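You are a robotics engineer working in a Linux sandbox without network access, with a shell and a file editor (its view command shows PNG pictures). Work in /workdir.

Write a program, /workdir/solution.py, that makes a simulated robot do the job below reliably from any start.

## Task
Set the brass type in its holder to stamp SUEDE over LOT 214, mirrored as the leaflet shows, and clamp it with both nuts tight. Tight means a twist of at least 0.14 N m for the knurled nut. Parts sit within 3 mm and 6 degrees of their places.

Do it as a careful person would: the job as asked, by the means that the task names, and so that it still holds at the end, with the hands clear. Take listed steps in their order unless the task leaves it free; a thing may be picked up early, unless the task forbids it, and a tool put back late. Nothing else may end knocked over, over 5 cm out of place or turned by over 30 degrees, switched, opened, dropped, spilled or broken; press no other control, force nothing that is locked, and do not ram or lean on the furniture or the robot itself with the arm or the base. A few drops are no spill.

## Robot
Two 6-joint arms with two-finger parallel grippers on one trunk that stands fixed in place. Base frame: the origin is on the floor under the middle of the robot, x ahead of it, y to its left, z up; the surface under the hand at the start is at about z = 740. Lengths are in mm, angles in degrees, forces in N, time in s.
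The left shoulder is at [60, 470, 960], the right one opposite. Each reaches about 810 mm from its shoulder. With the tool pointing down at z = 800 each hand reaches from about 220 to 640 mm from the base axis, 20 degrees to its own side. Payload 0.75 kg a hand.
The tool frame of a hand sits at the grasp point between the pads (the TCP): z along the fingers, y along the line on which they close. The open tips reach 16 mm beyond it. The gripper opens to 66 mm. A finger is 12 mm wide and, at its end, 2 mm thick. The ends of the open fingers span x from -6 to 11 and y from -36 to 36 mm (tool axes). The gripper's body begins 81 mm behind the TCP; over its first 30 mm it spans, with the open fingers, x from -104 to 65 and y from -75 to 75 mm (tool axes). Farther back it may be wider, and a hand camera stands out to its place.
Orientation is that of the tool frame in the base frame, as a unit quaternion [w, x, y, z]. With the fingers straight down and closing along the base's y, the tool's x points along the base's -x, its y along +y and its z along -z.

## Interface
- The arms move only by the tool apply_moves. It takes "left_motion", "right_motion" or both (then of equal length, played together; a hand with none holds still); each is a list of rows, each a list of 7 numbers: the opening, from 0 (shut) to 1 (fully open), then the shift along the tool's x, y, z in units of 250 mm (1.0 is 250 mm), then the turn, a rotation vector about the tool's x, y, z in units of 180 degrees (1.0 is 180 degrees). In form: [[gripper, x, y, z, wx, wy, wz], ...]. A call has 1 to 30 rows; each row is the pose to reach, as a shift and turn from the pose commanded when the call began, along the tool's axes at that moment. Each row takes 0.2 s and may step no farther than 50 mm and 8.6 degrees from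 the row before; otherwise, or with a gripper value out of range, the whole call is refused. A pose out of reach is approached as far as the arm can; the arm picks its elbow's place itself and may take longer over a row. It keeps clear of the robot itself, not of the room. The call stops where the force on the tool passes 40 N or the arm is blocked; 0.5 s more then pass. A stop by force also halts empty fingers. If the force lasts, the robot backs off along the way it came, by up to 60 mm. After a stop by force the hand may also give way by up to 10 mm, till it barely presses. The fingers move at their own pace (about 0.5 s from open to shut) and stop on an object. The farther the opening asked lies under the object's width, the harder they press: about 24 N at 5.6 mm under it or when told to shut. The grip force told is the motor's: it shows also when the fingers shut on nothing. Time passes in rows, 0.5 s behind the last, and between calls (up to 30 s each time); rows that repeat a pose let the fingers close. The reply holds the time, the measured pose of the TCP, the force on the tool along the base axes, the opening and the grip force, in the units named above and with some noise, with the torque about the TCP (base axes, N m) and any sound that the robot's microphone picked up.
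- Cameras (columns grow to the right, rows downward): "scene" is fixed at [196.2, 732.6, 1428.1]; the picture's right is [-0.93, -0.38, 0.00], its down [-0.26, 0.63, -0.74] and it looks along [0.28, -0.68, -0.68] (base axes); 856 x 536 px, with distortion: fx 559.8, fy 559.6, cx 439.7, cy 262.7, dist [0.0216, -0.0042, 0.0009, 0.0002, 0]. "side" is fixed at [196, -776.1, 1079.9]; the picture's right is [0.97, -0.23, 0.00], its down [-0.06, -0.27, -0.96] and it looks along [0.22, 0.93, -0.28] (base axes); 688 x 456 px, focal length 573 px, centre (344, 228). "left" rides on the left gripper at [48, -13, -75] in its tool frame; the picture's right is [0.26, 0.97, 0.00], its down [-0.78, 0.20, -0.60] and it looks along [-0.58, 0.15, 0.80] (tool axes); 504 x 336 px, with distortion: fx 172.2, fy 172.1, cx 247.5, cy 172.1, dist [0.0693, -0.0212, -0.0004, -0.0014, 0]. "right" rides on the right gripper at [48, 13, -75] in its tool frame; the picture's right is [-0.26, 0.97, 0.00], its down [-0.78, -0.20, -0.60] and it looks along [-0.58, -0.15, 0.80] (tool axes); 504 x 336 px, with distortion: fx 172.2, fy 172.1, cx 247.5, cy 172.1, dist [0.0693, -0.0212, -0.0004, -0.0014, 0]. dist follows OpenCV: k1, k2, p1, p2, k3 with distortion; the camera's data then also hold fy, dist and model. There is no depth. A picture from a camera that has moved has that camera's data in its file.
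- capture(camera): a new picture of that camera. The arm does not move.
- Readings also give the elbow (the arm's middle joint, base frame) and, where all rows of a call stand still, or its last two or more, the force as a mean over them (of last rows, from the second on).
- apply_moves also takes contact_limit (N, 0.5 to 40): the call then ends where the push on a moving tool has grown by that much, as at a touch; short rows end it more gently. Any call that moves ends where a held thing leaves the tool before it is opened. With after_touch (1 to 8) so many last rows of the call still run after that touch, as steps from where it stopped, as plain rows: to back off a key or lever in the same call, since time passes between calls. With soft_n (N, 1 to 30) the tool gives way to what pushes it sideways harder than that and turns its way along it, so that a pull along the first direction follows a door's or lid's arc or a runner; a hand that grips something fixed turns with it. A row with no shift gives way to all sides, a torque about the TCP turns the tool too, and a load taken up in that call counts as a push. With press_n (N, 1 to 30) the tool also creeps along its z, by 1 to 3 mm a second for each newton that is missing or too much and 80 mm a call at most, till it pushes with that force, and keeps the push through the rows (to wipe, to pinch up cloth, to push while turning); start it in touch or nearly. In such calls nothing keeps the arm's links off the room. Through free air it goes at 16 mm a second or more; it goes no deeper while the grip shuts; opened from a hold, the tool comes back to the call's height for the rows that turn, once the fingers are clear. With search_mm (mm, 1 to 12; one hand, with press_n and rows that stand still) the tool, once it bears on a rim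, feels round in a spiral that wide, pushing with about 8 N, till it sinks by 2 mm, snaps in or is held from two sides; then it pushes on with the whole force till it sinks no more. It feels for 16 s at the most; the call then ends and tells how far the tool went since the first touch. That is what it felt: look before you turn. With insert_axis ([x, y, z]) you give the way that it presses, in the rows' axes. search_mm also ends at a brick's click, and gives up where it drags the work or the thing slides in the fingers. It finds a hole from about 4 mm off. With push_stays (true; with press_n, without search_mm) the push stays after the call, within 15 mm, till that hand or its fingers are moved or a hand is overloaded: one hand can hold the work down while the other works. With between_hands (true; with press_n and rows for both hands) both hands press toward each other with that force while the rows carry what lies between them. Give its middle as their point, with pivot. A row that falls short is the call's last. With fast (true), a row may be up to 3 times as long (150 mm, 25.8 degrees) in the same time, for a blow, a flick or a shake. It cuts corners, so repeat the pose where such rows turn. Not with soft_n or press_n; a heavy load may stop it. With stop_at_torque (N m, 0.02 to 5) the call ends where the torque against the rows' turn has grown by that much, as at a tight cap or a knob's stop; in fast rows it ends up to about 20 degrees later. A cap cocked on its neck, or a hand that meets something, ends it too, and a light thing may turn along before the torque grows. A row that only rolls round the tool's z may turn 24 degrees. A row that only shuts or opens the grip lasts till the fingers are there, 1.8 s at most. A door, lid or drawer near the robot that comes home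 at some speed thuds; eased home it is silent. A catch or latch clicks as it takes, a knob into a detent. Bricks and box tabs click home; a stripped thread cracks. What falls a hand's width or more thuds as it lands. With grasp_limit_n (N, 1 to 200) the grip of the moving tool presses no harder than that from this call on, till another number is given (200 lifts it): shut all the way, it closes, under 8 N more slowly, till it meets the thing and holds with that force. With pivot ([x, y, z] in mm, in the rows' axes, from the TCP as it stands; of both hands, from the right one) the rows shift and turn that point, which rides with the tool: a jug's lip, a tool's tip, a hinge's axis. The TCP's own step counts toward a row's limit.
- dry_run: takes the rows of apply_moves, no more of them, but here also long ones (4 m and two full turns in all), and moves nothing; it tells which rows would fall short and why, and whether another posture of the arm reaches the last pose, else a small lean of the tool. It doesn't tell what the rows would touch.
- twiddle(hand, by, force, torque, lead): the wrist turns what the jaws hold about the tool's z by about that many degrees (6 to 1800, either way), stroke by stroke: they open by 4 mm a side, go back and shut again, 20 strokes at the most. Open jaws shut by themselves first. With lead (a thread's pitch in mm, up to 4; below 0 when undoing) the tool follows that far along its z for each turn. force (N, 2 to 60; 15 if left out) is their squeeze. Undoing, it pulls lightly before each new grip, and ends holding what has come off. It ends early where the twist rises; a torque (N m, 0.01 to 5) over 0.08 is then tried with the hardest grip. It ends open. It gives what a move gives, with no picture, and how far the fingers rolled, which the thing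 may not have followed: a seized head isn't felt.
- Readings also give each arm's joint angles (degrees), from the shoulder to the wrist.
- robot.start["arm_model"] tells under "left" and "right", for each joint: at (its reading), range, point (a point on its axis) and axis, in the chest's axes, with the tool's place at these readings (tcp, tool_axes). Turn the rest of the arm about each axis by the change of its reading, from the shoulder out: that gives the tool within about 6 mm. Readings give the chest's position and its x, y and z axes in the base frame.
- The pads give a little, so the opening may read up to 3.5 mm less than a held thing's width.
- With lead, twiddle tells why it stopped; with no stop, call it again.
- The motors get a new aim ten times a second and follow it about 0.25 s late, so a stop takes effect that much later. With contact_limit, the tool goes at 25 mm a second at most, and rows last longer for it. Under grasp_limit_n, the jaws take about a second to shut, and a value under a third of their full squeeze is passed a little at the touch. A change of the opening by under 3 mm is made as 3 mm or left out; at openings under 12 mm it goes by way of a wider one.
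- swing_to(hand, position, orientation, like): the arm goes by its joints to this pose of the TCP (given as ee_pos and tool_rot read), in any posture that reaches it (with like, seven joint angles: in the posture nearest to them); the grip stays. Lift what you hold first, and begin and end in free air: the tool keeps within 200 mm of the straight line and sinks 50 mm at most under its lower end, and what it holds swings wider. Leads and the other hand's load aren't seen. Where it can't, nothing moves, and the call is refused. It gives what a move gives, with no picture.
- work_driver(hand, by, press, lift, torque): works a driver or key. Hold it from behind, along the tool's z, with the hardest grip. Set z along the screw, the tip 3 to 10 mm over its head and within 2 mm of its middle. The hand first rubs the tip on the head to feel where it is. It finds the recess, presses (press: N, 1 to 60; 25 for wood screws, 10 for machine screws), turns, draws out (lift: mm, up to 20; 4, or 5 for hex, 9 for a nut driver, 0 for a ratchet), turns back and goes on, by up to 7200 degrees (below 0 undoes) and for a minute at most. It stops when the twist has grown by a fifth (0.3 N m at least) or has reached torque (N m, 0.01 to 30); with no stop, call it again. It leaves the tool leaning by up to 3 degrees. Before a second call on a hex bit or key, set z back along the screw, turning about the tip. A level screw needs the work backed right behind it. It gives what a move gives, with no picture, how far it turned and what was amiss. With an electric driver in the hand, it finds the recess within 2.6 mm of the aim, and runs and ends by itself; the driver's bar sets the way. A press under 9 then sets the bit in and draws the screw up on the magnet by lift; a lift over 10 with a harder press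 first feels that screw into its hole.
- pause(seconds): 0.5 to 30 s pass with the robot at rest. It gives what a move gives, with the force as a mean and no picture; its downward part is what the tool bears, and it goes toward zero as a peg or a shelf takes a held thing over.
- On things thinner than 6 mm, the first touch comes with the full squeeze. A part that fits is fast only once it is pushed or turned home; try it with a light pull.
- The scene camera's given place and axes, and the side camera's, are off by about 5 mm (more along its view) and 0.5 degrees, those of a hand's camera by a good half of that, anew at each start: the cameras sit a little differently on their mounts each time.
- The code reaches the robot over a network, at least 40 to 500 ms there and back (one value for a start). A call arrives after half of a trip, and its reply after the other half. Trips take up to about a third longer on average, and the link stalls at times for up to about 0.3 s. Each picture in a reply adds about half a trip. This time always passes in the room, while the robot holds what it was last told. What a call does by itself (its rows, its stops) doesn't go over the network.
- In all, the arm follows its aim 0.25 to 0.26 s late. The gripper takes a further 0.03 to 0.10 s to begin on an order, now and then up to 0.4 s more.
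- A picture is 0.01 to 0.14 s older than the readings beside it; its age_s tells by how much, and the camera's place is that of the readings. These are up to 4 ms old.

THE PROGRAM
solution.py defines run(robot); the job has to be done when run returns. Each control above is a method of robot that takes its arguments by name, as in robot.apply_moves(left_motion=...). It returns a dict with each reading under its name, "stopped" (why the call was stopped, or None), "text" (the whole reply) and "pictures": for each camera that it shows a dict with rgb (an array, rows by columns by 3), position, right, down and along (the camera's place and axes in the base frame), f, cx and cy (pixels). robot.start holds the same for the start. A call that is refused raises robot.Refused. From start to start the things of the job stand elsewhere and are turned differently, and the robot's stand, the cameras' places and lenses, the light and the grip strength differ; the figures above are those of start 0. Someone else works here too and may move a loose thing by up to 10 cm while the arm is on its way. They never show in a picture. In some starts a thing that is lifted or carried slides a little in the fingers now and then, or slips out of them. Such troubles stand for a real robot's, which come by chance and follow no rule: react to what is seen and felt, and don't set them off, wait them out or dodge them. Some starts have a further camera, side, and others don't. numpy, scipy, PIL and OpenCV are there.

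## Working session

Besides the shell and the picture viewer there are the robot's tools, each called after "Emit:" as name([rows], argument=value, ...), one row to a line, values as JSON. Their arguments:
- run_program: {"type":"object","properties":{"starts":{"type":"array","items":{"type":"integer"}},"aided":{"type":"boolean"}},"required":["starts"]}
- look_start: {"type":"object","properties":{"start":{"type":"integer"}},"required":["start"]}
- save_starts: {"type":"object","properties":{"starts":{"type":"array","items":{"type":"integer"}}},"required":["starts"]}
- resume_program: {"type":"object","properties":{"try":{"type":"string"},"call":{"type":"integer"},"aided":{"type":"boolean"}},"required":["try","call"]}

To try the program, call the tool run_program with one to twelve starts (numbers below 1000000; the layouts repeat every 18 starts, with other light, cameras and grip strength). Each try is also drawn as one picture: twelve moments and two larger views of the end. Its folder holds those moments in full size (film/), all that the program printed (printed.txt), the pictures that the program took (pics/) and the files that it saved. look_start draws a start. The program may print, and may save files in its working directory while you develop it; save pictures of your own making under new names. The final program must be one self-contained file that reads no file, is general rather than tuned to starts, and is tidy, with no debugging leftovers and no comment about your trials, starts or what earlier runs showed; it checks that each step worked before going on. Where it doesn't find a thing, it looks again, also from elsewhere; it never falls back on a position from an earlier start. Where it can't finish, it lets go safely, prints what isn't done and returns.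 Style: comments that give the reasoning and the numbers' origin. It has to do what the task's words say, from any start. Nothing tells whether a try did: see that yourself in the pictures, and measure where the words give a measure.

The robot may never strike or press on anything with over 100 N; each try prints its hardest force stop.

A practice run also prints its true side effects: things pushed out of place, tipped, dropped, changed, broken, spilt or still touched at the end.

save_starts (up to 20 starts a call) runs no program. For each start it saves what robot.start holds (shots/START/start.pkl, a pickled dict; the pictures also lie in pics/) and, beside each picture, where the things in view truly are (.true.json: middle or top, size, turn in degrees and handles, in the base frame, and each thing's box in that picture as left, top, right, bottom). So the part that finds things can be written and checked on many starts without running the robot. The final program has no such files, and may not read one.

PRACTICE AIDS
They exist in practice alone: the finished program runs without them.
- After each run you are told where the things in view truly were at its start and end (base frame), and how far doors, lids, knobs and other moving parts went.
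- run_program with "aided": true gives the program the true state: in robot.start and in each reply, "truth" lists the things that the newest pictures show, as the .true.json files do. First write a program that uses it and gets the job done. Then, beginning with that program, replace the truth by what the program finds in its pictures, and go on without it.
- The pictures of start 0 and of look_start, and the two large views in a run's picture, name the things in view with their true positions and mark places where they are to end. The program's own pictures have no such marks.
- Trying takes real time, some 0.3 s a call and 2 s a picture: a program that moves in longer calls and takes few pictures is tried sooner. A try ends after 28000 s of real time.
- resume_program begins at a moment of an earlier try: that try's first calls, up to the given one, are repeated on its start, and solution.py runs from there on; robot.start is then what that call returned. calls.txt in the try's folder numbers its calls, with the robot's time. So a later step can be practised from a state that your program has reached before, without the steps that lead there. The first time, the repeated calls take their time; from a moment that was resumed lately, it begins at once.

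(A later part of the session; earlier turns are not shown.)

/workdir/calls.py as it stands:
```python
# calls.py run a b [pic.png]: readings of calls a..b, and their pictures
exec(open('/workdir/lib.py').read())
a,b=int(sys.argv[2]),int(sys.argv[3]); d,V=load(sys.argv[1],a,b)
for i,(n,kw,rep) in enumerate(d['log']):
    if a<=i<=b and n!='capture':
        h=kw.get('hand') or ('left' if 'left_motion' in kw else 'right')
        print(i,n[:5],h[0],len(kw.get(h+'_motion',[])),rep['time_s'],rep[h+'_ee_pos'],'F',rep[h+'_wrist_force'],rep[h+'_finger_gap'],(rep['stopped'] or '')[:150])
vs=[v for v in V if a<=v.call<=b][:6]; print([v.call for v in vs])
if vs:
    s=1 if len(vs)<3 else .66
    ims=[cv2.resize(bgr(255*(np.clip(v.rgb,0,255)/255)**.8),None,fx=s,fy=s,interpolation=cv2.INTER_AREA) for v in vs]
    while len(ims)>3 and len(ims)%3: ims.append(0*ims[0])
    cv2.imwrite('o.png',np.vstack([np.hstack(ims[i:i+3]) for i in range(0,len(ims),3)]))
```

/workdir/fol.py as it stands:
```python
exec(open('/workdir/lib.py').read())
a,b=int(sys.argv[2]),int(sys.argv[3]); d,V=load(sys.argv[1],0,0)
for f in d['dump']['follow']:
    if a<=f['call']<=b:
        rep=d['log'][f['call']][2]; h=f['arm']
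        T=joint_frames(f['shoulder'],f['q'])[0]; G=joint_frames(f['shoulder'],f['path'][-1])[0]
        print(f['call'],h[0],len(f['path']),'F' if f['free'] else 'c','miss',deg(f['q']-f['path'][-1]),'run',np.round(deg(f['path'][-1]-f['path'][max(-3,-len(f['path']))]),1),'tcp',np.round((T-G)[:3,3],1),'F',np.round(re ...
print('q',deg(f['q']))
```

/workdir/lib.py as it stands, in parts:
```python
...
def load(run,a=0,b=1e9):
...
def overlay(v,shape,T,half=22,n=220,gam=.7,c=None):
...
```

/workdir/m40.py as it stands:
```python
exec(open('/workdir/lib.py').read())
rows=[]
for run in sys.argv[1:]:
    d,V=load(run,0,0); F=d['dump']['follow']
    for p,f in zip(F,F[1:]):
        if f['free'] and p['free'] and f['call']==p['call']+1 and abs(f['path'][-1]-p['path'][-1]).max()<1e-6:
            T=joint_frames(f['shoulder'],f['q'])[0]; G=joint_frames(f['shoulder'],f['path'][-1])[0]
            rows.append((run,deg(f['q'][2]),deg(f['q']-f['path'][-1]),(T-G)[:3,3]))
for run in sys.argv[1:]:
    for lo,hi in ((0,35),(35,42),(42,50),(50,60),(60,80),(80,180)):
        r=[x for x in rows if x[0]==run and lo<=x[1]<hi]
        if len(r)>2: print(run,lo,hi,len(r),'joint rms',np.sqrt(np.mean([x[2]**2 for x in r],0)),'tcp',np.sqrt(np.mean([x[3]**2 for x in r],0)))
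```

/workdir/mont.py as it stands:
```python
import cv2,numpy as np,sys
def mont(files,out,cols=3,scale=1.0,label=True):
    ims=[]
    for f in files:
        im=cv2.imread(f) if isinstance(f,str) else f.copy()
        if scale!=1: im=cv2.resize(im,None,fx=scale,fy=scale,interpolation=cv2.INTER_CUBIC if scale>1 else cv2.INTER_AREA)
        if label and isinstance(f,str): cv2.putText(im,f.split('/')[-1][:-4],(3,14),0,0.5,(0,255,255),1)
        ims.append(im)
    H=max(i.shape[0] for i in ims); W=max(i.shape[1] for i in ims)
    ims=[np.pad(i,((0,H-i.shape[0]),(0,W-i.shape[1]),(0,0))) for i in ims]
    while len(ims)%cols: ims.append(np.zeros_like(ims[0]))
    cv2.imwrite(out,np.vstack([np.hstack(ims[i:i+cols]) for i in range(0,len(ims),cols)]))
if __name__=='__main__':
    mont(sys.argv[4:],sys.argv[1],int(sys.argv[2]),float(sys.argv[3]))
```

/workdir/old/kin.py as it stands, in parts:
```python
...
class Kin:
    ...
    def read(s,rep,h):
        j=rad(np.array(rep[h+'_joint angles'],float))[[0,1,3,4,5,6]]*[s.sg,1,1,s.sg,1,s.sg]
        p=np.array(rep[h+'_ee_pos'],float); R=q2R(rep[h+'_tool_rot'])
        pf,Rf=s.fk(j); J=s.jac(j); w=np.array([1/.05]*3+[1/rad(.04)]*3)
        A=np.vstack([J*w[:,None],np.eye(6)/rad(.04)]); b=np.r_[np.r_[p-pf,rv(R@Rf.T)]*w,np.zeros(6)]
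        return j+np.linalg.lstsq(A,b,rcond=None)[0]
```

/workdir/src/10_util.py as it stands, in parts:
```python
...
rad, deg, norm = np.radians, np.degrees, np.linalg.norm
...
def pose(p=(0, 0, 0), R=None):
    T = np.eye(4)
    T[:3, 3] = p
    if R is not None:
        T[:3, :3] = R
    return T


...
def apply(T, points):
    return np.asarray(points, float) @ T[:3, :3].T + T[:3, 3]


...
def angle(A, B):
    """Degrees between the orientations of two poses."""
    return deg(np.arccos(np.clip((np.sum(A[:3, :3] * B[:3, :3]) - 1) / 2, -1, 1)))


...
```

```bash
cd /workdir && sed -i "s/^print('q',deg(f\['q'\]))/print('q',deg(g['q']),'bias',deg(g['bias']).ravel())/; s/        rep=d\['log'\]/        g=f; rep=d['log']/" fol.py && cut -c1-170 runs/036_start2/say.txt | sed -n 62,84p; python3 fol.py 036_start2 268 290 | cut -c1-170; python3 calls.py 036_start2 280 290 | cut -c1-200
```

```text
[245 648s]   grasp type right lean 28 width 19.0 gap 18.7 final False [ 0.73  0.69 -0.49]
[248 657s]   load type [1.66 0.11 0.78] [0.1  2.56 0.08] 0.77 gap 18.7 true[ 0.07 -1.01 -0.59] yaw -0 tilt 98/101
[254 669s]   confirm type [-1.44 -0.57  0.03] 0.59 True true[ 0.35 -1.2  -0.32] yaw 0 tilt 99/99
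[256 676s]   confirm type [0.21 1.   0.09] 0.8 True true[ 0.55 -0.21 -0.23] yaw 0 tilt 100/99
[259 685s]   grasp type right lean 41 width 19.0 gap 18.5 final True [-0.43 -0.21 -0.19]
[263 698s]   load type [ 0.02  0.29 -0.26] [-0.11  0.87  0.36] 0.6 gap 18.2 true[-0.48 -0.    0.25] yaw -0 tilt 29/28
[269 709s]   confirm E [ 6.4  -6.61  0.  ] 0.96 True true[ 0.33 -0.82  0.  ] yaw -1 tilt 0/0
[272 718s]   confirm E [-0.25  0.07  0.  ] 0.95 True true[ 0.09 -0.75  0.  ] yaw 0 tilt 0/0
[275 728s]   grasp E left lean 0 width 16.0 gap 15.1 final True [-0.01 -0.49 -0.06]
[278 737s]   load E [-0.22 -0.2  -0.32] [ 0.56  1.36 -0.05] 0.65 gap 15.1 true[ 0.05 -0.08 -0.29] yaw 0 tilt 1/0
[278 737s]   holder [-0.08 -0.27] -0.08 0.67 [True]
[280 741s]   load E [-0.05  0.03 -0.16] [ 0.54 -0.49  0.02] 0.65 gap 15.1 true[ 0.1  -0.6  -0.35] yaw 0 tilt 2/3
[280 741s]   holder [-0.04  0.01] -0.01 0.63 [True]
[288 764s] TROUBLE the left arm was stopped: stopped in row 8 (left hand): the force on the tool passed its limit at 40 N (the readings are from after the stop); the comm
[305 804s]   confirm E [ 0.03 -0.04  0.  ] 0.95 True true[-0.37 -0.44 -0.03] yaw -0 tilt 0/0
[313 828s]   grasp E left lean 0 width 16.0 gap 15.1 final True [-0.48 -1.71 -1.63]
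[316 837s]   load E [-0.43 -0.21 -0.17] [ 0.68  2.14 -0.4 ] 0.66 gap 15.1 true[-0.32 -0.02  0.51] yaw 0 tilt 2/1
[316 837s]   holder [ 0.13 -0.1 ] 0.0 0.68 [True]
[318 841s]   load E [ 0.16 -0.24 -0.34] [ 0.52 -0.38 -0.08] 0.65 gap 15.1 true[-0.45 -0.07  0.52] yaw 1 tilt 1/2
[318 841s]   holder [-0.    0.01] 0.01 0.55 [True]
[323 856s]   over [-2.71  0.08 10.61] down [-0.52  1.73  8.43]
[325 858s]   load E [-0.01  0.23  0.18] [-0.71  1.5   0.28] 0.61 gap 15.1 true[0.06 0.14 0.84] yaw 0 tilt 2/2
[325 858s]   holder [-0.04 -0.03] -0.01 0.54 [True]
268 r 1 c miss [-0.03 -0.23  0.09  0.29 -0.52 -0.21] run [0. 0. 0. 0. 0. 0.] tcp [1.6 1.3 2. ] F [-2. -0. -1.]
270 r 13 F miss [ 0.58 -0.59 -0.14 -0.38  0.69  0.43] run [-2.6 -4.5  3.5 -3.2  1.5 -5.4] tcp [-1.6  0.7  3.1] F [10.  6. -1.]
271 l 15 F miss [-0.37 -0.61  1.07  0.08 -0.51 -0.36] run [-3.9  4.7 -5.   0.   0.3 -6.6] tcp [-3.9  0.8  0.5] F [-6. 11. -2.]
273 l 8 F miss [-0.22  0.33 -0.48 -0.05  0.37  0.28] run [ 0.2  1.1  0.4 -0.7 -1.7  0.5] tcp [-1.8 -1.4 -0.8] F [-3.  6. -2.]
274 l 5 F miss [ 0.08 -0.03  0.07 -0.08 -0.25  0.1 ] run [-0.5  1.5 -1.8  1.5  1.6 -1.2] tcp [ 0.7 -0.3 -0. ] F [  7. -13.  -2.]
276 l 5 F miss [ 0.01  0.07 -0.07 -0.01  0.22  0.2 ] run [ 0.  -1.8 -0.8  0.   2.6 -0. ] tcp [-0.2  0.5 -0.3] F [-3.  2. -2.]
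277 l 22 F miss [-0.18  0.34 -0.32  0.08  0.15 -0.5 ] run [ 0.9 -0.1  0.2  0.  -0.1  6.9] tcp [-0.7 -1.3 -1.5] F [ 7. -8. -1.]
279 l 6 F miss [-0.05 -1.26 -0.6  -0.24  0.57  0.43] run [-0.5  1.5 -1.4  1.5  1.2 -1.2] tcp [ 2.7 -4.3 14.5] F [ 8. -9. 10.]
281 l 5 F miss [ 0.06 -0.98 -0.66 -0.01  0.66  0.1 ] run [-0.5  1.4 -1.5  1.5  1.3 -1.2] tcp [ 3.5 -2.6 12.2] F [ 5. -4. 12.]
282 l 5 F miss [ 0.14 -1.09 -0.37 -0.    0.5   0.23] run [-0.5  1.4 -1.5  1.5  1.3 -1.2] tcp [ 3.4 -1.5 11.8] F [-10.   9.   9.]
283 l 5 F miss [ 0.19 -1.3   0.11  0.01 -0.11  0.04] run [-0.5  1.4 -1.5  1.5  1.3 -1.2] tcp [ 3.7 -1.1 11.5] F [ 3. -0. 15.]
284 l 5 F miss [ 0.06 -1.4   0.33  0.39 -0.25 -0.08] run [-0.5  1.4 -1.5  1.5  1.3 -1.2] tcp [ 3.3 -0.7 11.3] F [ 6. -4. 19.]
285 l 5 F miss [ 0.22 -1.21  0.01  0.09  0.    0.3 ] run [-0.5  1.4 -1.5  1.5  1.3 -1.2] tcp [ 4.  -0.7 11.1] F [-13.  13.  16.]
286 l 5 F miss [ 0.23 -1.13 -0.09  0.16  0.06  0.02] run [-0.5  1.4 -1.5  1.5  1.3 -1.2] tcp [ 4.4 -0.6 10.9] F [-5.  7. 21.]
287 l 5 F miss [ 0.17 -1.13 -0.07  0.4  -0.05  0.15] run [-0.5  1.4 -1.5  1.5  1.3 -1.2] tcp [ 4.7 -0.6 10.8] F [-2.  8. 21.]
289 l 2 c miss [-0.17  0.01  0.56 -0.07 -1.03 -0.68] run [ 0.  -0.7 -0.3  0.   1.  -0. ] tcp [-0.9 -1.5 -2.6] F [-5.  5.  2.]
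q [-43.79  42.28  72.45  -2.    61.47  42.4 ] bias [ 0.29 -2.87 -0.28  0.11  0.5   0.41  0.33 -1.51 -0.5  -0.04  0.24  0.43]
281 apply l 9 744.6 [439.1, 97.1, 805.0] F [5.1, -4.1, 11.5] 15.1 
282 apply l 9 747.5 [439.0, 98.2, 804.6] F [-10.3, 9.2, 9.3] 15.1 
283 apply l 9 750.3 [439.3, 98.6, 804.3] F [2.8, -0.1, 15.2] 15.1 
284 apply l 9 753.1 [438.9, 99.0, 804.1] F [6.2, -4.3, 18.6] 15.1 
285 apply l 9 755.9 [439.6, 99.0, 803.9] F [-12.9, 13.4, 16.2] 15.1 
286 apply l 9 758.7 [440.0, 99.1, 803.7] F [-5.2, 7.2, 21.1] 15.1 
287 apply l 9 761.5 [440.3, 99.1, 803.6] F [-2.0, 7.9, 21.4] 15.1 
288 apply l 9 764.0 [440.6, 99.3, 803.8] F [9.6, -7.8, 5.7] 15.1 stopped in row 8 (left hand): the force on the tool passed its limit at 40 N (the readings are from after the stop); the commanded pose
289 apply l 6 766.2 [439.6, 97.7, 817.1] F [-4.9, 5.2, 2.2] 15.1 
290 swing l 0 767.5 [439.7, 97.8, 817.7] F [-3.5, 3.7, -1.8] 15.1 
[280]
```

```bash
cd /workdir && echo S6; sed -n 2,12p runs/036_start6/say.txt | cut -c1-150; echo S17; sed -n 2,34p runs/036_start17/say.txt | grep -v holder | cut -c1-150; echo S1; grep -B4 -A8 "^\[190 " runs/036_start1/say.txt | cut -c1-150;  grep -B4 -A3 "^\[315 " runs/036_start1/say.txt | cut -c1-150; echo S3; tail -9 runs/036_start3/say.txt | cut -c1-150
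```

```text
S6
[109 296s] STEP setting the type
[109 296s] PIECE S
[113 310s]   confirm type [ 0.48 -0.    0.06] 0.75 True true[-0.07 -0.1  -0.64] yaw 37 tilt 91/90
[115 316s]   grasp type right lean 16 width 16.0 gap 20.9 final True [-0.45 -0.53 -0.61]
[115 316s] TROUBLE the type is not where it was expected
[134 363s]   confirm type [0.22 0.14 0.06] 0.77 True true[ 0.1  -0.56 -0.65] yaw -1 tilt 91/90
[137 372s]   grasp type right lean 16 width 16.0 gap 20.9 final True [-0.56  0.42  0.51]
[137 372s] TROUBLE the type is not where it was expected
[155 414s]   confirm type [ 0.35 -0.19  0.07] 0.77 True true[ 0.09 -0.4  -0.58] yaw -0 tilt 91/90
[158 423s]   grasp type right lean 16 width 16.0 gap 20.9 final True [-0.26  0.59 -0.  ]
[158 423s] TROUBLE the type is not where it was expected
S17
[123 288s] STEP setting the type
[123 288s] PIECE S
[127 301s]   confirm S [-0.16 -0.06  0.  ] 0.91 True true[ 0.24 -0.41 -0.05] yaw -1 tilt 0/0
[130 308s]   confirm S [ 0.05 -0.21 -0.  ] 0.91 True true[ 0.29 -0.62 -0.05] yaw -1 tilt 0/0
[132 315s]   confirm S [0.16 0.21 0.  ] 0.93 True true[ 0.45 -0.41 -0.05] yaw 0 tilt 0/0
[135 322s]   grasp S right lean 8 width 16.0 gap 15.1 final False [0.17 0.32 1.12]
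[139 334s]   load S [0.5  0.   0.26] [0.03 0.99 0.12] 0.46 gap 15.1 true[ 0.52 -0.01 -0.1 ] yaw 0 tilt 1/0
[145 342s]   confirm S [-0.17 -2.13  0.  ] 0.92 True true[ 1.19 -0.69  0.  ] yaw -1 tilt 0/0
[149 357s]   confirm S [ 0.04  0.16 -0.  ] 0.96 True true[ 1.23 -0.52 -0.  ] yaw -1 tilt 0/0
[153 367s]   grasp S left lean 8 width 20.0 gap 18.7 final True [ 0.97 -1.    0.78]
[156 374s]   load S [ 0.4  -0.08  0.04] [-0.3  -0.83  0.03] 0.62 gap 18.7 true[0.03 0.56 0.64] yaw -0 tilt 1/0
[158 377s]   load S [ 1.22  0.13 -0.23] [-0.64  6.52  0.01] 0.57 gap 18.7 true[-0.64  0.78  0.91] yaw -0 tilt 6/1
[161 384s]   over [-2.82 -0.19  9.01] down [-4.15 -0.87  7.59]
[163 387s]   load S [ 0.53 -0.15 -0.6 ] [-0.17  0.44 -0.14] 0.57 gap 18.7 true[-1.01  0.12  0.95] yaw -0 tilt 0/7
[165 392s]   over [-3.24  1.05 10.13] down [-4.75 -0.83  8.13]
[167 394s]   load S [ 1.28  0.01 -0.48] [-0.52  4.7   0.03] 0.57 gap 18.7 true[-2.25 -0.1   0.59] yaw -0 tilt 4/7
[171 404s]   over [-3.35 -0.91 10.4 ] down [-4.22 -2.1   7.99]
[173 407s]   load S [ 0.2  -0.09 -0.95] [-0.08 -2.6  -0.28] 0.5 gap 18.7 true[-3.47  0.09  1.98] yaw 0 tilt 3/12
[179 422s]   over [-2.52  1.26  9.86] down [-4.72 -1.63  9.49]
[181 425s]   load S [ 0.29  0.02 -0.65] [-0.42 -0.13 -0.07] 0.53 gap 18.7 true[-2.72  0.01  2.28] yaw -0 tilt 1/9
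[185 436s]   over [-2.6 -1.1 10.2] down [-4.27 -3.06 10.38]
[185 436s] TROUBLE the S does not go into its pocket
[202 472s]   confirm S [-0.02  0.02 -0.  ] 0.96 True true[ 0.99 -0.51 -0.04] yaw 0 tilt 0/0
[205 480s]   grasp S left lean 8 width 20.0 gap 18.7 final True [ 0.04 -1.33  0.66]
[208 488s]   load S [-0.16 -0.17  0.01] [-0.35 -0.59  0.04] 0.59 gap 18.7 true[0.24 0.04 0.18] yaw -0 tilt 1/0
[210 491s]   load S [ 1.53  0.04 -0.1 ] [-0.34  7.49 -0.17] 0.53 gap 18.7 true[-0.91  0.32  0.81] yaw 0 tilt 7/0
S1
[183 454s]   seated E [ 0.18 -0.43  0.25] 2.7 0.3 0.66 0.97 1
[183 454s] PIECE D
[186 465s]   confirm D [ 0.02 -0.07  0.01] 0.97 True true[ 0.2  -0.3  -0.02] yaw 1 tilt 0/0
[189 474s]   grasp D left lean 0 width 16.0 gap 15.2 final True [ 0.24 -0.28 -0.65]
[190 477s] TROUBLE the left arm was stopped: stopped in row 9 (left hand): the held thing left the tool; the commanded pose is now the measured one
[208 523s]   confirm type [-0.14 -0.49  0.12] 0.73 True true[-0.72 -0.46 -0.09] yaw -3 tilt 92/90
[211 532s]   grasp type left lean 32 width 16.0 gap 15.2 final True [ 0.11 -0.4  -0.78]
[215 544s]   load type [-0.08 -0.02 -0.76] [0.05 3.81 0.05] 0.65 gap 15.2 true[-0.03  0.06  0.82] yaw -0 tilt 26/28
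[221 555s]   confirm type [7.8 0.5 0. ] 0.69 False true[-0.9  -5.17  0.  ] yaw -6 tilt 0/0
[221 555s] TROUBLE the type is not where it was expected
[231 640s]   confirm D [ 0.08 -0.18  0.01] 0.97 True true[ 0.34  0.21 -0.  ] yaw -0 tilt 0/0
[239 663s]   grasp D left lean 0 width 16.0 gap 15.2 final True [ 0.07  0.32 -0.28]
[243 675s]   load D [ 0.83 -0.08 -0.4 ] [ 0.11  0.77 -0.44] 0.65 gap 15.2 true[0.15 0.16 0.14] yaw 1 tilt 1/1
[306 827s]   seated L [0.07 0.55 0.67] 1.3 0.8 0.56 0.93 1
[306 827s] PIECE O
[308 833s]   confirm O [-0.  -0.1  0. ] 0.95 True true[ 0.19 -0.43 -0.  ] yaw -1 tilt 0/0
[314 850s]   grasp O left lean 12 width 16.0 gap 15.2 final True [ 0.35 -0.18  0.1 ]
[315 853s] TROUBLE the left arm was stopped: stopped in row 8 (left hand): the held thing left the tool; the commanded pose is now the measured one
[330 891s] TROUBLE no way was found to move the type
[332 896s] TROUBLE no way was found to move the type
[334 899s] TROUBLE no way was found to move the type
S3
[146 379s]   load U [ 0.14 -0.05 -0.39] [ 0.38 -0.12  0.02] 0.78 gap 15.2 true[-0.01  0.17  0.19] yaw 1 tilt 1/1
[146 379s]   holder [-0.03  0.09] -0.01 0.68 [True]
[155 404s]   over [-2.24  0.04  8.4 ] down [-2.64  0.75  5.59]
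[157 407s]   load U [ 0.22  0.14 -0.58] [-0.14 -0.46  0.1 ] 0.81 gap 15.2 true[-0.58 -0.06  0.35] yaw 0 tilt 1/1
[157 407s]   holder [ 0.02 -0.01] 0.03 0.68 [True]
[170 447s] TROUBLE the right arm does not settle
[187 487s]   confirm U [-0.06  0.12  0.  ] 0.98 True true[-0.04  0.32  0.01] yaw -0 tilt 0/0
[189 493s]   grasp U right lean 23 width 16.0 gap 15.2 final True [ 1.48 -0.47 -0.62]
[191 499s] TROUBLE the right arm was stopped: stopped in row 7 (right hand): the held thing left the tool; the commanded pose is now the measured one
```

```bash
cd /workdir
python3 - <<'EOF'
exec(open('/workdir/lib.py').read())
d,V=load('036_start1',186,192)
def near(rep,xy):
    th=rep['truth']; th=th['things'] if isinstance(th,dict) else th
    t=min(th,key=lambda t:norm(np.array(t['centre'][:2])-xy)); return t['name'],t['centre'],t['yaw'],t['tilt']
for i in (187,188,189,190,191,192,314,315,316,317):
    n,kw,rep=d['log'][i]; h='left'
    print(i,n,len(kw.get('left_motion',[])),rep.get('time_s'),rep.get(h+'_ee_pos'),rep.get(h+'_finger_gap'),rep.get(h+'_grip_force'),rep.get(h+'_wrist_force'))
for i in (190,315): print(d['log'][i][2]['text'][:700]); print(np.array(d['log'][i][1]['left_motion'])[:,1:4]*250)
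for i,(n,kw,rep) in enumerate(d['log']):
    if n=='capture' and (185<i<200 or 306<i<324): print(i,near(rep,[445,261] if i<250 else [680,370]))
EOF
```

```text
187 apply_moves 13 469.5 [447.4, 265.7, 770.2] 28.0 0.2 [-5.9, 2.5, -1.3]
188 apply_moves 9 472.2 [447.1, 265.1, 768.4] 28.0 0.0 [-2.8, 2.1, 0.0]
189 apply_moves 4 474.1 [447.3, 265.0, 768.6] 15.2 33.0 [-5.2, 2.6, -0.6]
190 apply_moves 9 476.7 [448.9, 264.0, 822.6] 0.0 25.7 [-1.2, 1.5, -1.2]
191 apply_moves 4 478.5 [448.8, 264.1, 822.5] 8.0 0.0 [3.0, -2.1, 0.8]
192 apply_moves 5 480.5 [451.8, 263.0, 863.6] 8.0 0.1 [0.3, -0.3, -8.8]
314 apply_moves 4 850.3 [661.8, 394.5, 766.7] 15.2 32.9 [2.9, -0.3, -0.5]
315 apply_moves 9 853.1 [661.7, 394.2, 819.5] 0.0 26.0 [13.4, -2.1, 1.6]
316 apply_moves 4 855.2 [661.2, 394.7, 819.5] 8.0 0.0 [-13.2, 1.8, -1.4]
317 apply_moves 4 857.0 [660.7, 394.9, 866.0] 8.0 0.1 [23.0, -3.3, -3.4]
time_s: 476.7
left_ee_pos: [448.9, 264.0, 822.6]
left_tool_rot: [-0.018, -0.537, 0.843, -0.005]
left_wrist_force: [-1.2, 1.5, -1.2]
left_moment: [-0.12, -0.09, 0.03]
left_finger_gap: 0.0
left_grip_force: 25.7
left_joint angles: [27.0, 28.7, 0.0, 96.3, 2.4, 55.5, 90.6]
left_elbow: [235.0, 381.0, 1194.8]
right_ee_pos: [287.4, -390.9, 934.9]
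right_tool_rot: [0.006, 0.033, 0.999, 0.002]
right_wrist_force: [0.3, -0.6, 0.2]
right_moment: [0.0, -0.02, -0.03]
right_finger_gap: 65.6
right_grip_force: 0.2
right_joint angles: [19.2, -17.3, 0.0, 132.9, 0.0, 63.7, 22.9]
right_elbow: [29.0, -481.1, 1264.0]
left joints allow a turn about the tool's z of: [260.0, -80.0]
chest position: [0.0, 0.1, 959.9]
che
[[  0.78  -6.8  -12.22]
 [  1.22  -6.38 -22.6 ]
 [  1.65  -5.98 -32.97]
 [  2.1   -5.58 -43.38]
 [  2.55  -5.15 -53.75]
 [  3.    -4.75 -64.15]
 [  3.    -4.75 -64.15]
 [  3.    -4.75 -64.15]
 [  2.4    0.3  -52.33]]
time_s: 853.1
left_ee_pos: [661.7, 394.2, 819.5]
left_tool_rot: [0.047, -0.657, 0.747, -0.093]
left_wrist_force: [13.4, -2.1, 1.6]
left_moment: [0.1, 0.36, -0.04]
left_finger_gap: 0.0
left_grip_force: 26.0
left_joint angles: [6.1, 53.4, 0.0, 51.2, 3.6, 63.9, 87.4]
left_elbow: [334.8, 440.1, 1091.0]
right_ee_pos: [287.4, -390.9, 935.0]
right_tool_rot: [0.007, 0.033, 0.999, 0.002]
right_wrist_force: [-1.0, -0.5, -0.5]
right_moment: [0.01, 0.02, 0.0]
right_finger_gap: 65.6
right_grip_force: 0.2
right_joint angles: [19.2, -17.4, 0.0, 132.9, 0.0, 63.7, 22.9]
right_elbow: [29.0, -481.1, 1264.0]
left joints allow a turn about the tool's z of: [260.0, -80.0]
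chest position: [0.0, 0.1, 959.9]
chest a
[[  0.8   -8.38 -14.55]
 [  1.43 -10.22 -25.18]
 [  2.02 -12.08 -35.77]
 [  2.62 -13.93 -46.4 ]
 [  3.25 -15.8  -57.  ]
 [  3.85 -17.65 -67.62]
 [  3.85 -17.65 -67.62]
 [  3.85 -17.65 -67.62]
 [  3.28 -10.95 -52.85]]
186 ('brass type', [445.0, 261.0, 753.0], 60.0, 0)
195 ('brass type', [415.0, 215.0, 751.0], 61.0, 90)
197 ('brass type', [415.0, 215.0, 751.0], 61.0, 90)
199 ('brass type', [415.0, 215.0, 751.0], 61.0, 90)
308 ('brass type', [662.0, 388.0, 753.0], -100.0, 0)
320 ('brass type', [738.0, 337.0, 750.0], 168.0, 99)
322 ('brass type', [738.0, 337.0, 750.0], 168.0, 99)
```

```bash
cd /workdir && echo S5; grep -B3 "TROUBLE the [A-Za-z0-9]* is not" runs/036_start5/say.txt | cut -c1-140; echo; sed -n '/^\[738 /,/^\[806 /p' runs/036_start5/say.txt | grep -v holder | cut -c1-140; echo S8;  grep -B3 "TROUBLE the [A-Za-z0-9]* is not" runs/036_start8/say.txt | cut -c1-140
```

```text
S5
[185 448s]   seated U [-0.3   0.58 -0.57] 0.4 -0.8 0.48 -0.24 2
[187 453s]   seated U [-0.37  0.12  0.37] 2.1 -0.2 0.47 -0.24 3
[190 462s]   seated U [-0.23 -0.19  0.83] 2.6 -1.7 0.46 -0.26 4
[190 462s] TROUBLE the U is not where it was expected
--
[283 729s]   seated U [0.2  0.71 0.18] 1.5 2.1 0.62 0.93 1
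[283 729s] PIECE E
[286 739s]   confirm E [-6.73 -9.81  0.  ] 0.32 False true[-72.43  47.     0.01] yaw -16 tilt 0/0
[286 739s] TROUBLE the E is not where it was expected
--
[366 938s]   grasp type right lean 34 width 19.0 gap 18.5 final True [ 0.47 -0.82 -0.73]
[369 948s]   load type [-0.09 -0.02  0.44] [-0.05 18.4  -0.09] 0.36 gap 18.5 true[ -1.57   1.12 -10.18] yaw 1 tilt 12/28
[374 956s]   confirm type [-8.45 -6.2  -0.  ] 0.53 False true[-24.19   2.24   3.  ] yaw -1 tilt 0/99
[374 956s] TROUBLE the type is not where it was expected
--
[393 1003s]   grasp type right lean 26 width 19.0 gap 18.1 final True [-0.43  0.36 -0.32]
[396 1010s]   load type [ 0.31  0.09 -0.13] [-0.28 -0.49 -0.68] 0.78 gap 18.1 true[ 0.64 -0.63  0.  ] yaw -0 tilt 29/29
[402 1020s]   confirm type [-6.9   4.79  0.01] 0.84 False true[ 0.25 -0.26  0.01] yaw -1 tilt 0/0
[402 1020s] TROUBLE the type is not where it was expected
--
[783 2300s]   seated 1 [-0.6  -0.17 -0.71] 0.9 1.3 0.23 -0.26 2
[786 2309s]   seated 1 [-1.09  0.01  1.17] 2.9 0.1 0.3 -0.42 3
[788 2314s]   seated 1 [-0.96  0.02  1.23] 2.2 0.0 0.28 -0.43 4
[788 2314s] TROUBLE the 1 is not where it was expected

[738 2192s] TROUBLE the right arm does not settle
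[757 2237s]   confirm 1 [-0.03 -0.05  0.  ] 0.98 True true[ 0.11 -0.47  0.  ] yaw 1 tilt 0/0
[759 2243s]   grasp 1 right lean 22 width 16.0 gap 14.8 final True [ 0.48  0.53 -0.77]
[762 2249s]   load 1 [-1.14 -0.04 -0.57] [-0.04 -0.61  0.03] 0.77 gap 14.8 true[ 0.86  0.07 -0.02] yaw 1 tilt 1/0
[764 2252s]   load 1 [-0.02 -0.01 -0.11] [-0.03 -0.28  0.05] 0.78 gap 14.8 true[ 0.01 -0.04 -0.05] yaw 0 tilt 1/0
[775 2283s]   over [-3.47 -1.08  8.31] down [-3.98 -0.94  2.91]
[776 2285s]   slid [-0.07 -1.56  2.86]
[780 2291s]   seated 1 [-0.4  -1.05  0.36] 1.4 0.6 0.39 -0.5 1
[783 2300s]   seated 1 [-0.6  -0.17 -0.71] 0.9 1.3 0.23 -0.26 2
[786 2309s]   seated 1 [-1.09  0.01  1.17] 2.9 0.1 0.3 -0.42 3
[788 2314s]   seated 1 [-0.96  0.02  1.23] 2.2 0.0 0.28 -0.43 4
[788 2314s] TROUBLE the 1 is not where it was expected
[806 2358s] TROUBLE no way was found to move the type
S8
[344 864s]   grasp spacer left lean 32 width 16.0 gap 14.8 final False [-0.06 -0.96 -0.02]
[348 875s]   load spacer [ 0.06  0.24 -0.15] [ 0.18  1.16 -0.23] 0.44 gap 14.8 true[-0.83 -0.57  0.09] yaw 0 tilt 16/13
[354 885s]   confirm spacer [ 1.27  2.79 -0.  ] 0.64 False true[ 0.17  0.26 -0.  ] yaw 3 tilt 0/0
[354 885s] TROUBLE the spacer is not where it was expected
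--
[415 1037s]   grasp spacer left lean 32 width 16.0 gap 14.8 final False [ 0.39  0.49 -1.26]
[418 1045s]   load spacer [-0.09  0.16 -0.05] [-0.01  0.46 -0.23] 0.42 gap 14.8 true[-0.6  -0.19  0.32] yaw 1 tilt 15/14
[424 1055s]   confirm spacer [ 0.88  3.21 -0.01] 0.63 False true[-0.74  0.6  -0.01] yaw 2 tilt 0/0
[424 1055s] TROUBLE the spacer is not where it was expected
--
[469 1166s]   seated spacer [ 0.47 -0.69  0.24] 0.8 0.6 0.58 False 1
[469 1166s] PIECE 2
[471 1170s]   confirm 2 [ 0.73 -1.54  0.  ] 0.3 False true[-28.6  -57.01   0.  ] yaw -3 tilt 0/0
[471 1170s] TROUBLE the 2 is not where it was expected
--
[553 1424s]   seated S [-0.73 -0.39 -0.34] 3.2 -1.0 0.19 0.16 4
[555 1428s]   seated S [-0.99 -0.4  -0.27] 3.1 -1.4 0.18 0.17 5
[558 1438s]   seated S [-0.6   0.31 -0.71] 1.6 2.0 0.17 0.15 6
[558 1438s] TROUBLE the S is not where it was expected
```

```bash
cd /workdir && cat src/50_find.py && sed -n 60,180p src/40_shapes.py | cut -c1-200 | grep -v '^    "' 
```

```text
# ---------------------------------------------------------------- finding things from above

class Plan:
    """A raster over the table; rows run along y, columns along x."""

    def __init__(self, low, high, cell):
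        self.cell = cell
        self.xy = np.stack(np.meshgrid(*(np.arange(a, b, cell) for a, b in zip(low, high))), -1)

    def at_height(self, z):
        return np.dstack([self.xy, np.full(self.xy.shape[:2], z)])

    def painted(self, views, material, z, screen=None):
        """The share of a material at height z; near and steep views count most."""
        points, total, weight = self.at_height(z), 0, 1e-12
        for view in views:
            uv, sight = view.pixels(points), view.eye - points
            w = view.sees(uv) * (100 * sight[..., 2] / (sight ** 2).sum(-1)) ** 4
            if screen:
                w *= ~screen.hides(points.reshape(-1, 3), view.eye).reshape(w.shape)
            total, weight = total + w * sample(view.classes[material], uv), weight + w
        return (total / weight / 255).astype(np.float32)

    def mean_over(self, shares, outline):
        """For each cell, the mean of the shares within an outline about it."""
        half = int(abs(outline).max() / self.cell) + 1
        kernel = np.zeros((2 * half + 1, 2 * half + 1), np.uint8)
        cv2.fillPoly(kernel, [np.int32((outline / self.cell + half) * 16)], 1, shift=4)
        return cv2.filter2D(shares, -1, np.float32(kernel / kernel.sum()), borderType=cv2.BORDER_CONSTANT)

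    def best_place(self, patches, yaws, allowed, z):
        """The pose at which patches (shares, weight, x0, x1, y0, y1) sum highest, and that sum."""
        best = -np.inf, None
        for degrees in yaws:
            R = about(Z, degrees)
            score = allowed * sum(weight * self.mean_over(shares, rectangle(*span) @ R[:2, :2].T)
                                  for shares, weight, *span in patches)
            if score.max() > best[0]:
                best = score.max(), pose([*self.xy.reshape(-1, 2)[score.argmax()], z], R)
        return best[::-1]

    def spots(self, layers, allowed, least):
        """Places, best first, where a patch the size of a piece stands out in one of the layers."""
        score = 0
        for shares in layers:
            inner, middle, outer = (self.mean_over(shares, circle(d)) for d in (16, 40, 50))
            score = np.maximum(score, inner - (outer * 50 ** 2 - middle * 40 ** 2) / (50 ** 2 - 40 ** 2))
        score = cv2.GaussianBlur(score, (0, 0), 3 / self.cell)
        peaks = allowed & (score > least) & (score == ndimage.maximum_filter(score, int(24 / self.cell)))
        return list(self.xy[peaks][np.argsort(-score[peaks])])


def windows(image, size):
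    """All size x size cuts of a square image, one to a row, and each one's offset in cells."""
    cuts = np.lib.stride_tricks.sliding_window_view(image, (size, size))
    steps = np.arange(len(cuts)) - (len(cuts) - 1) / 2
    return np.float32(cuts.reshape(-1, size * size)), np.stack(np.meshgrid(steps, steps), -1).reshape(-1, 2)


def square(size, cell):
    steps = (np.arange(size) - (size - 1) / 2) * cell
    return np.dstack([*np.meshgrid(steps, steps), np.zeros((size, size))])


# ---- types, by their glyphs

def face_picture(views, T, size, cell):
    """How pale the plane of a type's face is, averaged over the views that show it."""
    points, total, weight = apply(T, square(size, cell) + FACE * Z), 0, 1e-9
    for view in views:
        uv, sight = view.pixels(points), view.eye - T[:3, 3]
        w = view.sees(uv) * max(100 * sight @ T[:3, 2] / (sight @ sight), 0) ** 4
        total, weight = total + w * (sample(view.rgb, uv) @ [0, 1, -0.6]), weight + w
    return total / weight


@functools.lru_cache(None)
def stencil(name, degrees, size, cell):
    """A glyph with zero mean and unit norm over its face, and that face."""
    R, drawn = about(Z, degrees)[:2, :2], []
    for loops in (GLYPHS[name], [rectangle(0.9 - WIDTH[name] / 2, WIDTH[name] / 2 - 0.9, -7.3, 7.3)]):
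        fine = np.zeros((6 * size, 6 * size), np.float32)
        cv2.fillPoly(fine, [np.int32((loop @ R.T / cell + size / 2) * 6) for loop in loops], 1)
        drawn.append(cv2.resize(cv2.GaussianBlur(fine, (0, 0), 2 / cell), (size, size),
                                interpolation=cv2.INTER_AREA).ravel())
    glyph, face = drawn[0], np.float32(drawn[1] > 0.5)
    return unit((glyph - glyph @ face / face.sum()) * face), face


def likeness(cuts, choices, size, cell):
    """Correlation of each cut with each (name, degrees); faint pictures count less."""
    glyphs, faces = (np.array(a).T for a in zip(*(stencil(*c, size, cell) for c in choices)))
    area = faces.sum(0)
    return cuts @ glyphs / np.sqrt(cuts ** 2 @ faces - (cuts @ faces) ** 2 / area + 5 ** 2 * area)


def glyph_match(views, name, T):
    return likeness(face_picture(views, T, 56, 0.4).reshape(1, -1), [(name, 0)], 56, 0.4).item()


def read_face(views, T, yaws, freedom):
    """The type whose face lies in the plane of T's and within 9 mm of it, scored by its glyph."""
    choices = [(name, degrees) for name in SORTS for degrees in yaws]
    cuts, offsets = windows(face_picture(views, T, 56, 0.75), 32)
    scores = likeness(cuts, choices, 32, 0.75)
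    found = []
    for k in np.argsort(-scores.max(0))[:6]:
        name, degrees = choices[k]
        guess = T @ pose([*offsets[scores[:, k].argmax()] * 0.75, 0], about(Z, degrees))
        for flip in (0, 180) if name == "S" else (0,):      # an S nearly fits upside down
            fitted = refine(views, SHAPES[name], guess @ pose(R=about(Z, flip)), freedom, (3, 2, 2, 2))[0]
            found.append(Thing(name, fitted, score=glyph_match(views, name, fitted)))
    return max(found, key=lambda thing: thing.score)


# ---- anything in any posture, by its outline

def resting_ups(shape):
    """The directions, in its own axes, that point up when a shape lies on a flat top."""
    if len(shape.parts) == 1:
        return [Z, X]
    foot, body = shape.parts
    return [Z, X, unit(np.array([0, body.z1 - foot.z1, -(FOOT - BODY) / 2])), -Z]


def resting(shape, up, xy, ground, degrees=0):
    """The pose with that direction up and the lowest point on the ground."""
    axis = np.cross(up, Z) if abs(up[2]) < 0.999 else X
    R = about(Z, degrees) @ turn(unit(axis) * np.arccos(np.clip(up[2], -1, 1)))
    return pose([*xy, ground - (shape.corners @ up).min()], R)


def leaning_ups(shape):
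    """Further directions, about 22 degrees apart; a half turn about z changes no outline."""
    if len(shape.parts) == 1:
        return [about(Y, a) @ Z for a in (22, 45, 68)]
    return [about(Z, b) @ about(Y, a) @ Z for a, count in ((22, 3), (45, 6), (68, 8), (90, 8), (112, 8), (135, 4))
            for b in np.arange(count) * 180 / count]


def colours(views, thing):
    """The share of each material on a thing, over the views that show it."""
    points = np.vstack([solid.mean(0) + k * (solid - solid.mean(0)) for solid in thing.solids for k in (0.4, 0.7)])
    pixels = [view.pixels(points) for view in views]
    pixels = [(view, uv[view.sees(uv)]) for view, uv in zip(views, pixels)]
    count = 255 * max(sum(len(uv) for _, uv in pixels), 1)
    return {material: sum(sample(view.classes[material], uv).sum() for view, uv in pixels if len(uv)) / count
            for material in views[0].classes}


def looks_like(views, thing):
    share = colours(views, thing)
    return {"type": share["gold"] > 0.15 and share["brass"] > 0.4,
            "nut": share["steel"] > 0.5 and share["gold"] < 0.15,
            "spacer": share["grey"] > 0.2 and share["gold"] < 0.15,
            "bar": max(share["blue"], share["mat"]) > 0.6}[thing.kind]


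def outline_scores(views, shape, material, poses):
    """How well each pose's outline, shifted by up to 10 mm, covers the material; and the shifts."""
    centre, size, cell, scores = poses[0][:3, 3], 48, 1.25, 0
    corners = [np.array([apply(T, part.corners) for T in poses]) for part in shape.parts]
    bar = 0.3 if material == "grey" else 0.5        # the spacer's sides mirror the mat
    for view in views:
        uv, eye = view.pixels(square(size + 16, cell) + centre), view.eye - centre
        shares = (sample(view.classes[material], uv) / 255 - bar) * view.sees(uv)
        cuts, offsets = windows(shares * unit(eye)[2], size)
        drawn = np.zeros((len(poses), size, size), np.uint8)
        for part in corners:
            sight = part - view.eye
            flat = (eye[:2] - sight[..., :2] * eye[2] / sight[..., 2:]) / cell + (size - 1) / 2
            for canvas, points in zip(drawn, np.int32(flat * 16)):
                cv2.fillConvexPoly(canvas, cv2.convexHull(points), 1, shift=4)
        scores = scores + cuts @ np.float32(drawn.reshape(len(poses), -1).T)
    return scores, offsets * cell


def find_posture(views, name, xy, grounds):
    """A nut, the spacer or an unread type near xy, however it lies; scored by its edges."""
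    shapes = list(BLANKS.values()) if name == "type" else [SHAPES[name]]
    material = {"type": "brass", "spacer": "grey", "nut": "steel"}[name]
    typical, found = shapes[len(shapes) // 2], []
    for ups, keep in ((resting_ups(typical), 5), (leaning_ups(typical), 4)):
        level = len(ups) == len(resting_ups(typical))
        poses = [resting(typical, up, xy, ground, degrees)
                 for ground in grounds for up in ups for degrees in range(0, 360, 15)]
        scores, offsets = outline_scores(views, typical, material, poses)
        chosen = []
        for k in np.argsort(-scores.max(0)):
            guess = shifted(poses[k], [*offsets[scores[:, k].argmax()], 0])
            if all(abs(guess[:3, :3] - T[:3, :3])[:, 2].max() > 0.3 or abs(guess[2, 3] - T[2, 3]) > 8
                   or (name != "nut" and abs(guess[:3, 0] @ T[:3, 0]) < 0.92) for T in chosen):
                chosen.append(guess)
                if len(chosen) == keep:
                    break
        for guess, shape in itertools.product(chosen, shapes):
            up = guess[2, :3]
            guess = shifted(guess, Z * ((typical.corners @ up).min() - (shape.corners @ up).min()))
            T, score = refine(views, shape, guess, FLAT if level else LOOSE, axes=np.eye(3))
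            found.append(Thing(name, T, shape, score * (1 if level else 0.85)))
    return max(found, key=lambda thing: thing.score)
        return np.min([part.distance(points) for part in self.parts], axis=0)

    def hides(self, points, eye):
        return np.any([part.hides(points, eye) for part in self.parts], axis=0)


def box(x0, x1, y0, y1, z0, z1):
    return Prism(rectangle(x0, x1, y0, y1), z0, z1)


# Each sort's width (mm) and its mirrored glyph, traced from close pictures: outlines in tenths
# of a mm about the middle of the face, holes after a "/". B and 7 are spares, known only so
# that they are not taken for something else.
SORTS = {
              "-40,-52 -25,-62 0,-68 18,-67 46,-54 46,-22 21,-38 7,-42 -9,-40 -15,-32 -7,-20 "
              "24,-4 40,9 47,23 48,35 41,49 28,59 11,66"),
              "38,67 37,-21 28,-34 0,-40 -28,-34 -37,-21 -38,67"),
              "/41,40 -4,39 -26,31 -41,12 -41,-12 -26,-30 -2,-39 41,-41"),
              "76,0 70,26 54,48 30,62/0,41 -23,35 -40,20 -46,0 -40,-20 -23,-35 0,-41 23,-35 40,-20 "
              "46,0 40,20 23,35"),
              "55,-58 8,-10 -5,7 -8,18 -5,32 8,38 24,36 50,19"),
              "/-7,14 7,-1 -7,-1"),
              "/24,-12 -12,-12 -24,-26 -15,-39 24,-41/24,40 -3,40 -12,28 -2,15 24,14"),
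}
GLYPHS = {name: [np.array([p.split(",") for p in loop.split()], float) / 10
                 for loop in outlines.split("/")] for name, (_, outlines) in SORTS.items()}
WIDTH = {"spacer": 9, **{name: width for name, (width, _) in SORTS.items()}}

# All further sizes were measured in pictures located on the grid.
BODY, FOOT, FOOT_HEIGHT, FACE = 16.0, 22.0, 7.8, 12.7       # FACE: glyph over a type's middle
NUT, NUT_HEIGHT = 22.0, 9.0
BAR_WIDTH, BAR_HEIGHT, STUD_X, STUD_HEIGHT = 20.6, 5.0, 82.0, 14.0
HOLDER_TOP, POCKET_END, POCKET_DEPTH, ROW_Y = MAT_Z + 23.7, 51.7, 8.0, 19.3
BOARD_TOP, BAR_ON_REST = MAT_Z + 10, MAT_Z + 18.3


def piece_shape(width, bottom, top, glyph=()):
    x, body, foot, step = width / 2 - 0.2, BODY / 2 - 0.2, FOOT / 2 - 0.2, bottom + FOOT_HEIGHT
    parts = [box(-x, x, -foot, foot, bottom, step), box(-x, x, -body, body, step, top)]
    marks = np.vstack([part.edges(1.8) for part in parts])
    marks = marks[(abs(marks[:, 2] - step) > 0.01) | (abs(marks[:, 1]) > body - 0.01)]
    return Shape(parts, [marks] + [outline_marks(loop, FACE, 0.9) for loop in glyph])


def nut_shape():
    disc = Prism(circle(NUT - 0.4), -NUT_HEIGHT / 2, NUT_HEIGHT / 2)
    return Shape([disc], [disc.edges(1.8)] + [outline_marks(circle(6.2), z, 1) for z in (disc.z0, disc.z1)])


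def bar_shape():
    bar = box(-95, 95, -BAR_WIDTH / 2, BAR_WIDTH / 2, -BAR_HEIGHT / 2, BAR_HEIGHT / 2)
    return Shape([bar], [bar.edges(4)] + [outline_marks(circle(7, x), bar.z1, 1) for x in (-STUD_X, STUD_X)])


def rest_shape():
    parts = [box(-104, 104, -20, 20, -18.3, -14)] + [box(x - 6, x + 6, -20, 20, -18.3, -2.5) for x in (-55, 55)]
    return Shape(parts, [parts[0].edges(50)])


def holder_shape():
    block = box(-98, 98, -45.7, 39.5, MAT_Z - HOLDER_TOP, 0)
    studs = [Prism(circle(5.6, x, corners=12), 0, STUD_HEIGHT) for x in (-STUD_X, STUD_X)]
    marks = [outline_marks(block.outline, 0, 4), outline_marks(rectangle(-40, 40, -42.7, -35.7), 0.3, 1.5)]
    marks += [outline_marks(rectangle(-POCKET_END, POCKET_END, y - 11.75, y + 11.75), 0, 4)
              for y in (-ROW_Y, ROW_Y)]
    return Shape([block] + studs, marks + [outline_marks(stud.outline, stud.z1, 2) for stud in studs])


SHAPES = {name: piece_shape(WIDTH[name], -13, 10.6, GLYPHS[name]) for name in SORTS}
SHAPES.update(spacer=piece_shape(9, -10, 9.8), nut=nut_shape(), bar=bar_shape(), rest=rest_shape(),
              holder=holder_shape())
BLANKS = {width: piece_shape(width, -13, 10.6) for width in (12, 15, 17, 19, 22)}


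class Thing:

    def __init__(self, name, T, shape=None, score=1.0):
        self.name, self.T, self.shape, self.score = name, T, shape or SHAPES[name], score
        self.kind = "type" if name in SORTS else name

    @property
    def at(self):
        return self.T[:3, 3]

    @property
    def corners(self):
        return apply(self.T, self.shape.corners)

    @property
    def solids(self):
        return [apply(self.T, part.corners) for part in self.shape.parts]

    def moved(self, by):
        return Thing(self.name, by @ self.T, self.shape, self.score)

    def distance(self, points):
        return self.shape.distance(apply(inv(self.T), points))

    def hides(self, points, eye):
        return self.shape.hides(apply(inv(self.T), points), apply(inv(self.T), eye))

    def beside(self, xy):
        """How far points lie outside its outline from above; negative inside."""
        outline = Prism(cv2.convexHull(np.float32(self.corners[:, :2]))[:, 0].astype(float), 0, 1)
        return (xy @ outline.normals[:-2, :2].T - outline.offsets[:-2]).max(-1)
```

```bash
cd /workdir && sed -n '/PIECE U/,/^\[190 /p' runs/036_start5/say.txt | grep -v holder | cut -c1-140 | head -12; cat > crop.py <<'EOF'
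# crop.py run half x,y,z|holder calls... : upright virtual close-ups
exec(open('/workdir/lib.py').read())
calls=list(map(int,sys.argv[4:])); d,V=load(sys.argv[1],min(calls),max(calls)); ims=[]
H=[s for s in d['dump'].values() if isinstance(s,dict) and s.get('holder')][-1]['holder']['T']
p=np.array(eval(sys.argv[3].replace('h','')),float); c=apply(H,p) if 'h' in sys.argv[3] else p+d['dump'].get('off',0)
for v in V:
    if v.call in calls:
        im=overlay(v,None,pose(c),float(sys.argv[2]),280); cv2.putText(im,str(v.call),(3,14),0,.5,(0,255,255)); ims.append(im)
while len(ims)>4 and len(ims)%4: ims.append(0*ims[0])
cv2.imwrite('o.png',np.vstack([np.hstack(ims[i:i+4]) for i in range(0,len(ims),4)]))
EOF
cat > tr.py <<'EOF'
# tr.py run a b: true things that moved between captures
import pickle,sys,numpy as np
d=pickle.load(open(f'runs/{sys.argv[1]}/log.pkl','rb')); a,b=int(sys.argv[2]),int(sys.argv[3]); seen=set()
for i,(n,kw,rep) in enumerate(d['log']):
    th=rep.get('truth') or []; th=th['things'] if isinstance(th,dict) else th
    if n in('capture','start'):
        for t in th:
            k=(t['name'],*t['centre'],t['yaw'],t['tilt'])
            if k not in seen and a<=i<=b: print(i,*k)
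            seen.add(k)
EOF
python3 tr.py 036_start5 165 192; python3 tr.py 036_start5 762 790; python3 crop.py 036_start5 45 "h20,19,8" 173 175 182 185; cp o.png o1.png;  python3 crop.py 036_start5 45 "h-30,-19,8" 762 764 780 783; python3 -c "
import cv2,numpy as np; cv2.imwrite('o.png',np.vstack([cv2.resize(x,(1120,280)) if x.shape[1]==1120 else np.pad(x,((0,0),(0,1120-x.shape[1]),(0,0))) for x in (cv2.imread('o1.png'),cv2.imread('o.png'))]))"
```

```text
[152 365s] PIECE U
[154 369s]   confirm U [ 0.14 -0.14  0.  ] 0.97 True true[ 0.22 -0.13 -0.01] yaw 2 tilt 0/0
[157 376s]   grasp U right lean 30 width 16.0 gap 15.2 final True [ 0.08  0.93 -1.78]
[162 394s]   load U [-0.55  0.01 -0.6 ] [-0.1   1.06  0.01] 0.78 gap 15.2 true[ 0.49  0.04 -1.34] yaw -0 tilt 1/0
[164 397s]   load U [ 0.04  0.1  -0.91] [ 0.01 -1.26 -0.16] 0.82 gap 15.2 true[ 0.11  0.13 -1.17] yaw -0 tilt 1/1
[177 431s]   over [-3.25 -0.33  8.82] down [-4.73 -0.64 -0.13]
[178 433s]   slid [-0.44 -0.7   1.68]
[182 439s]   seated U [-0.3   0.44  0.35] 2.7 -0.0 0.55 -0.2 1
[185 448s]   seated U [-0.3   0.58 -0.57] 0.4 -0.8 0.48 -0.24 2
[187 453s]   seated U [-0.37  0.12  0.37] 2.1 -0.2 0.47 -0.24 3
[190 462s]   seated U [-0.23 -0.19  0.83] 2.6 -1.7 0.46 -0.26 4
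182 brass type 513.0 -2.0 769.0 -90.0 0
762 brass type 474.0 39.0 802.0 90.0 0
764 brass type 474.0 29.0 769.0 -91.0 0
764 brass type 475.0 44.0 778.0 90.0 0
780 brass type 474.0 28.0 769.0 -90.0 0
780 brass type 473.0 59.0 767.0 92.0 63
```

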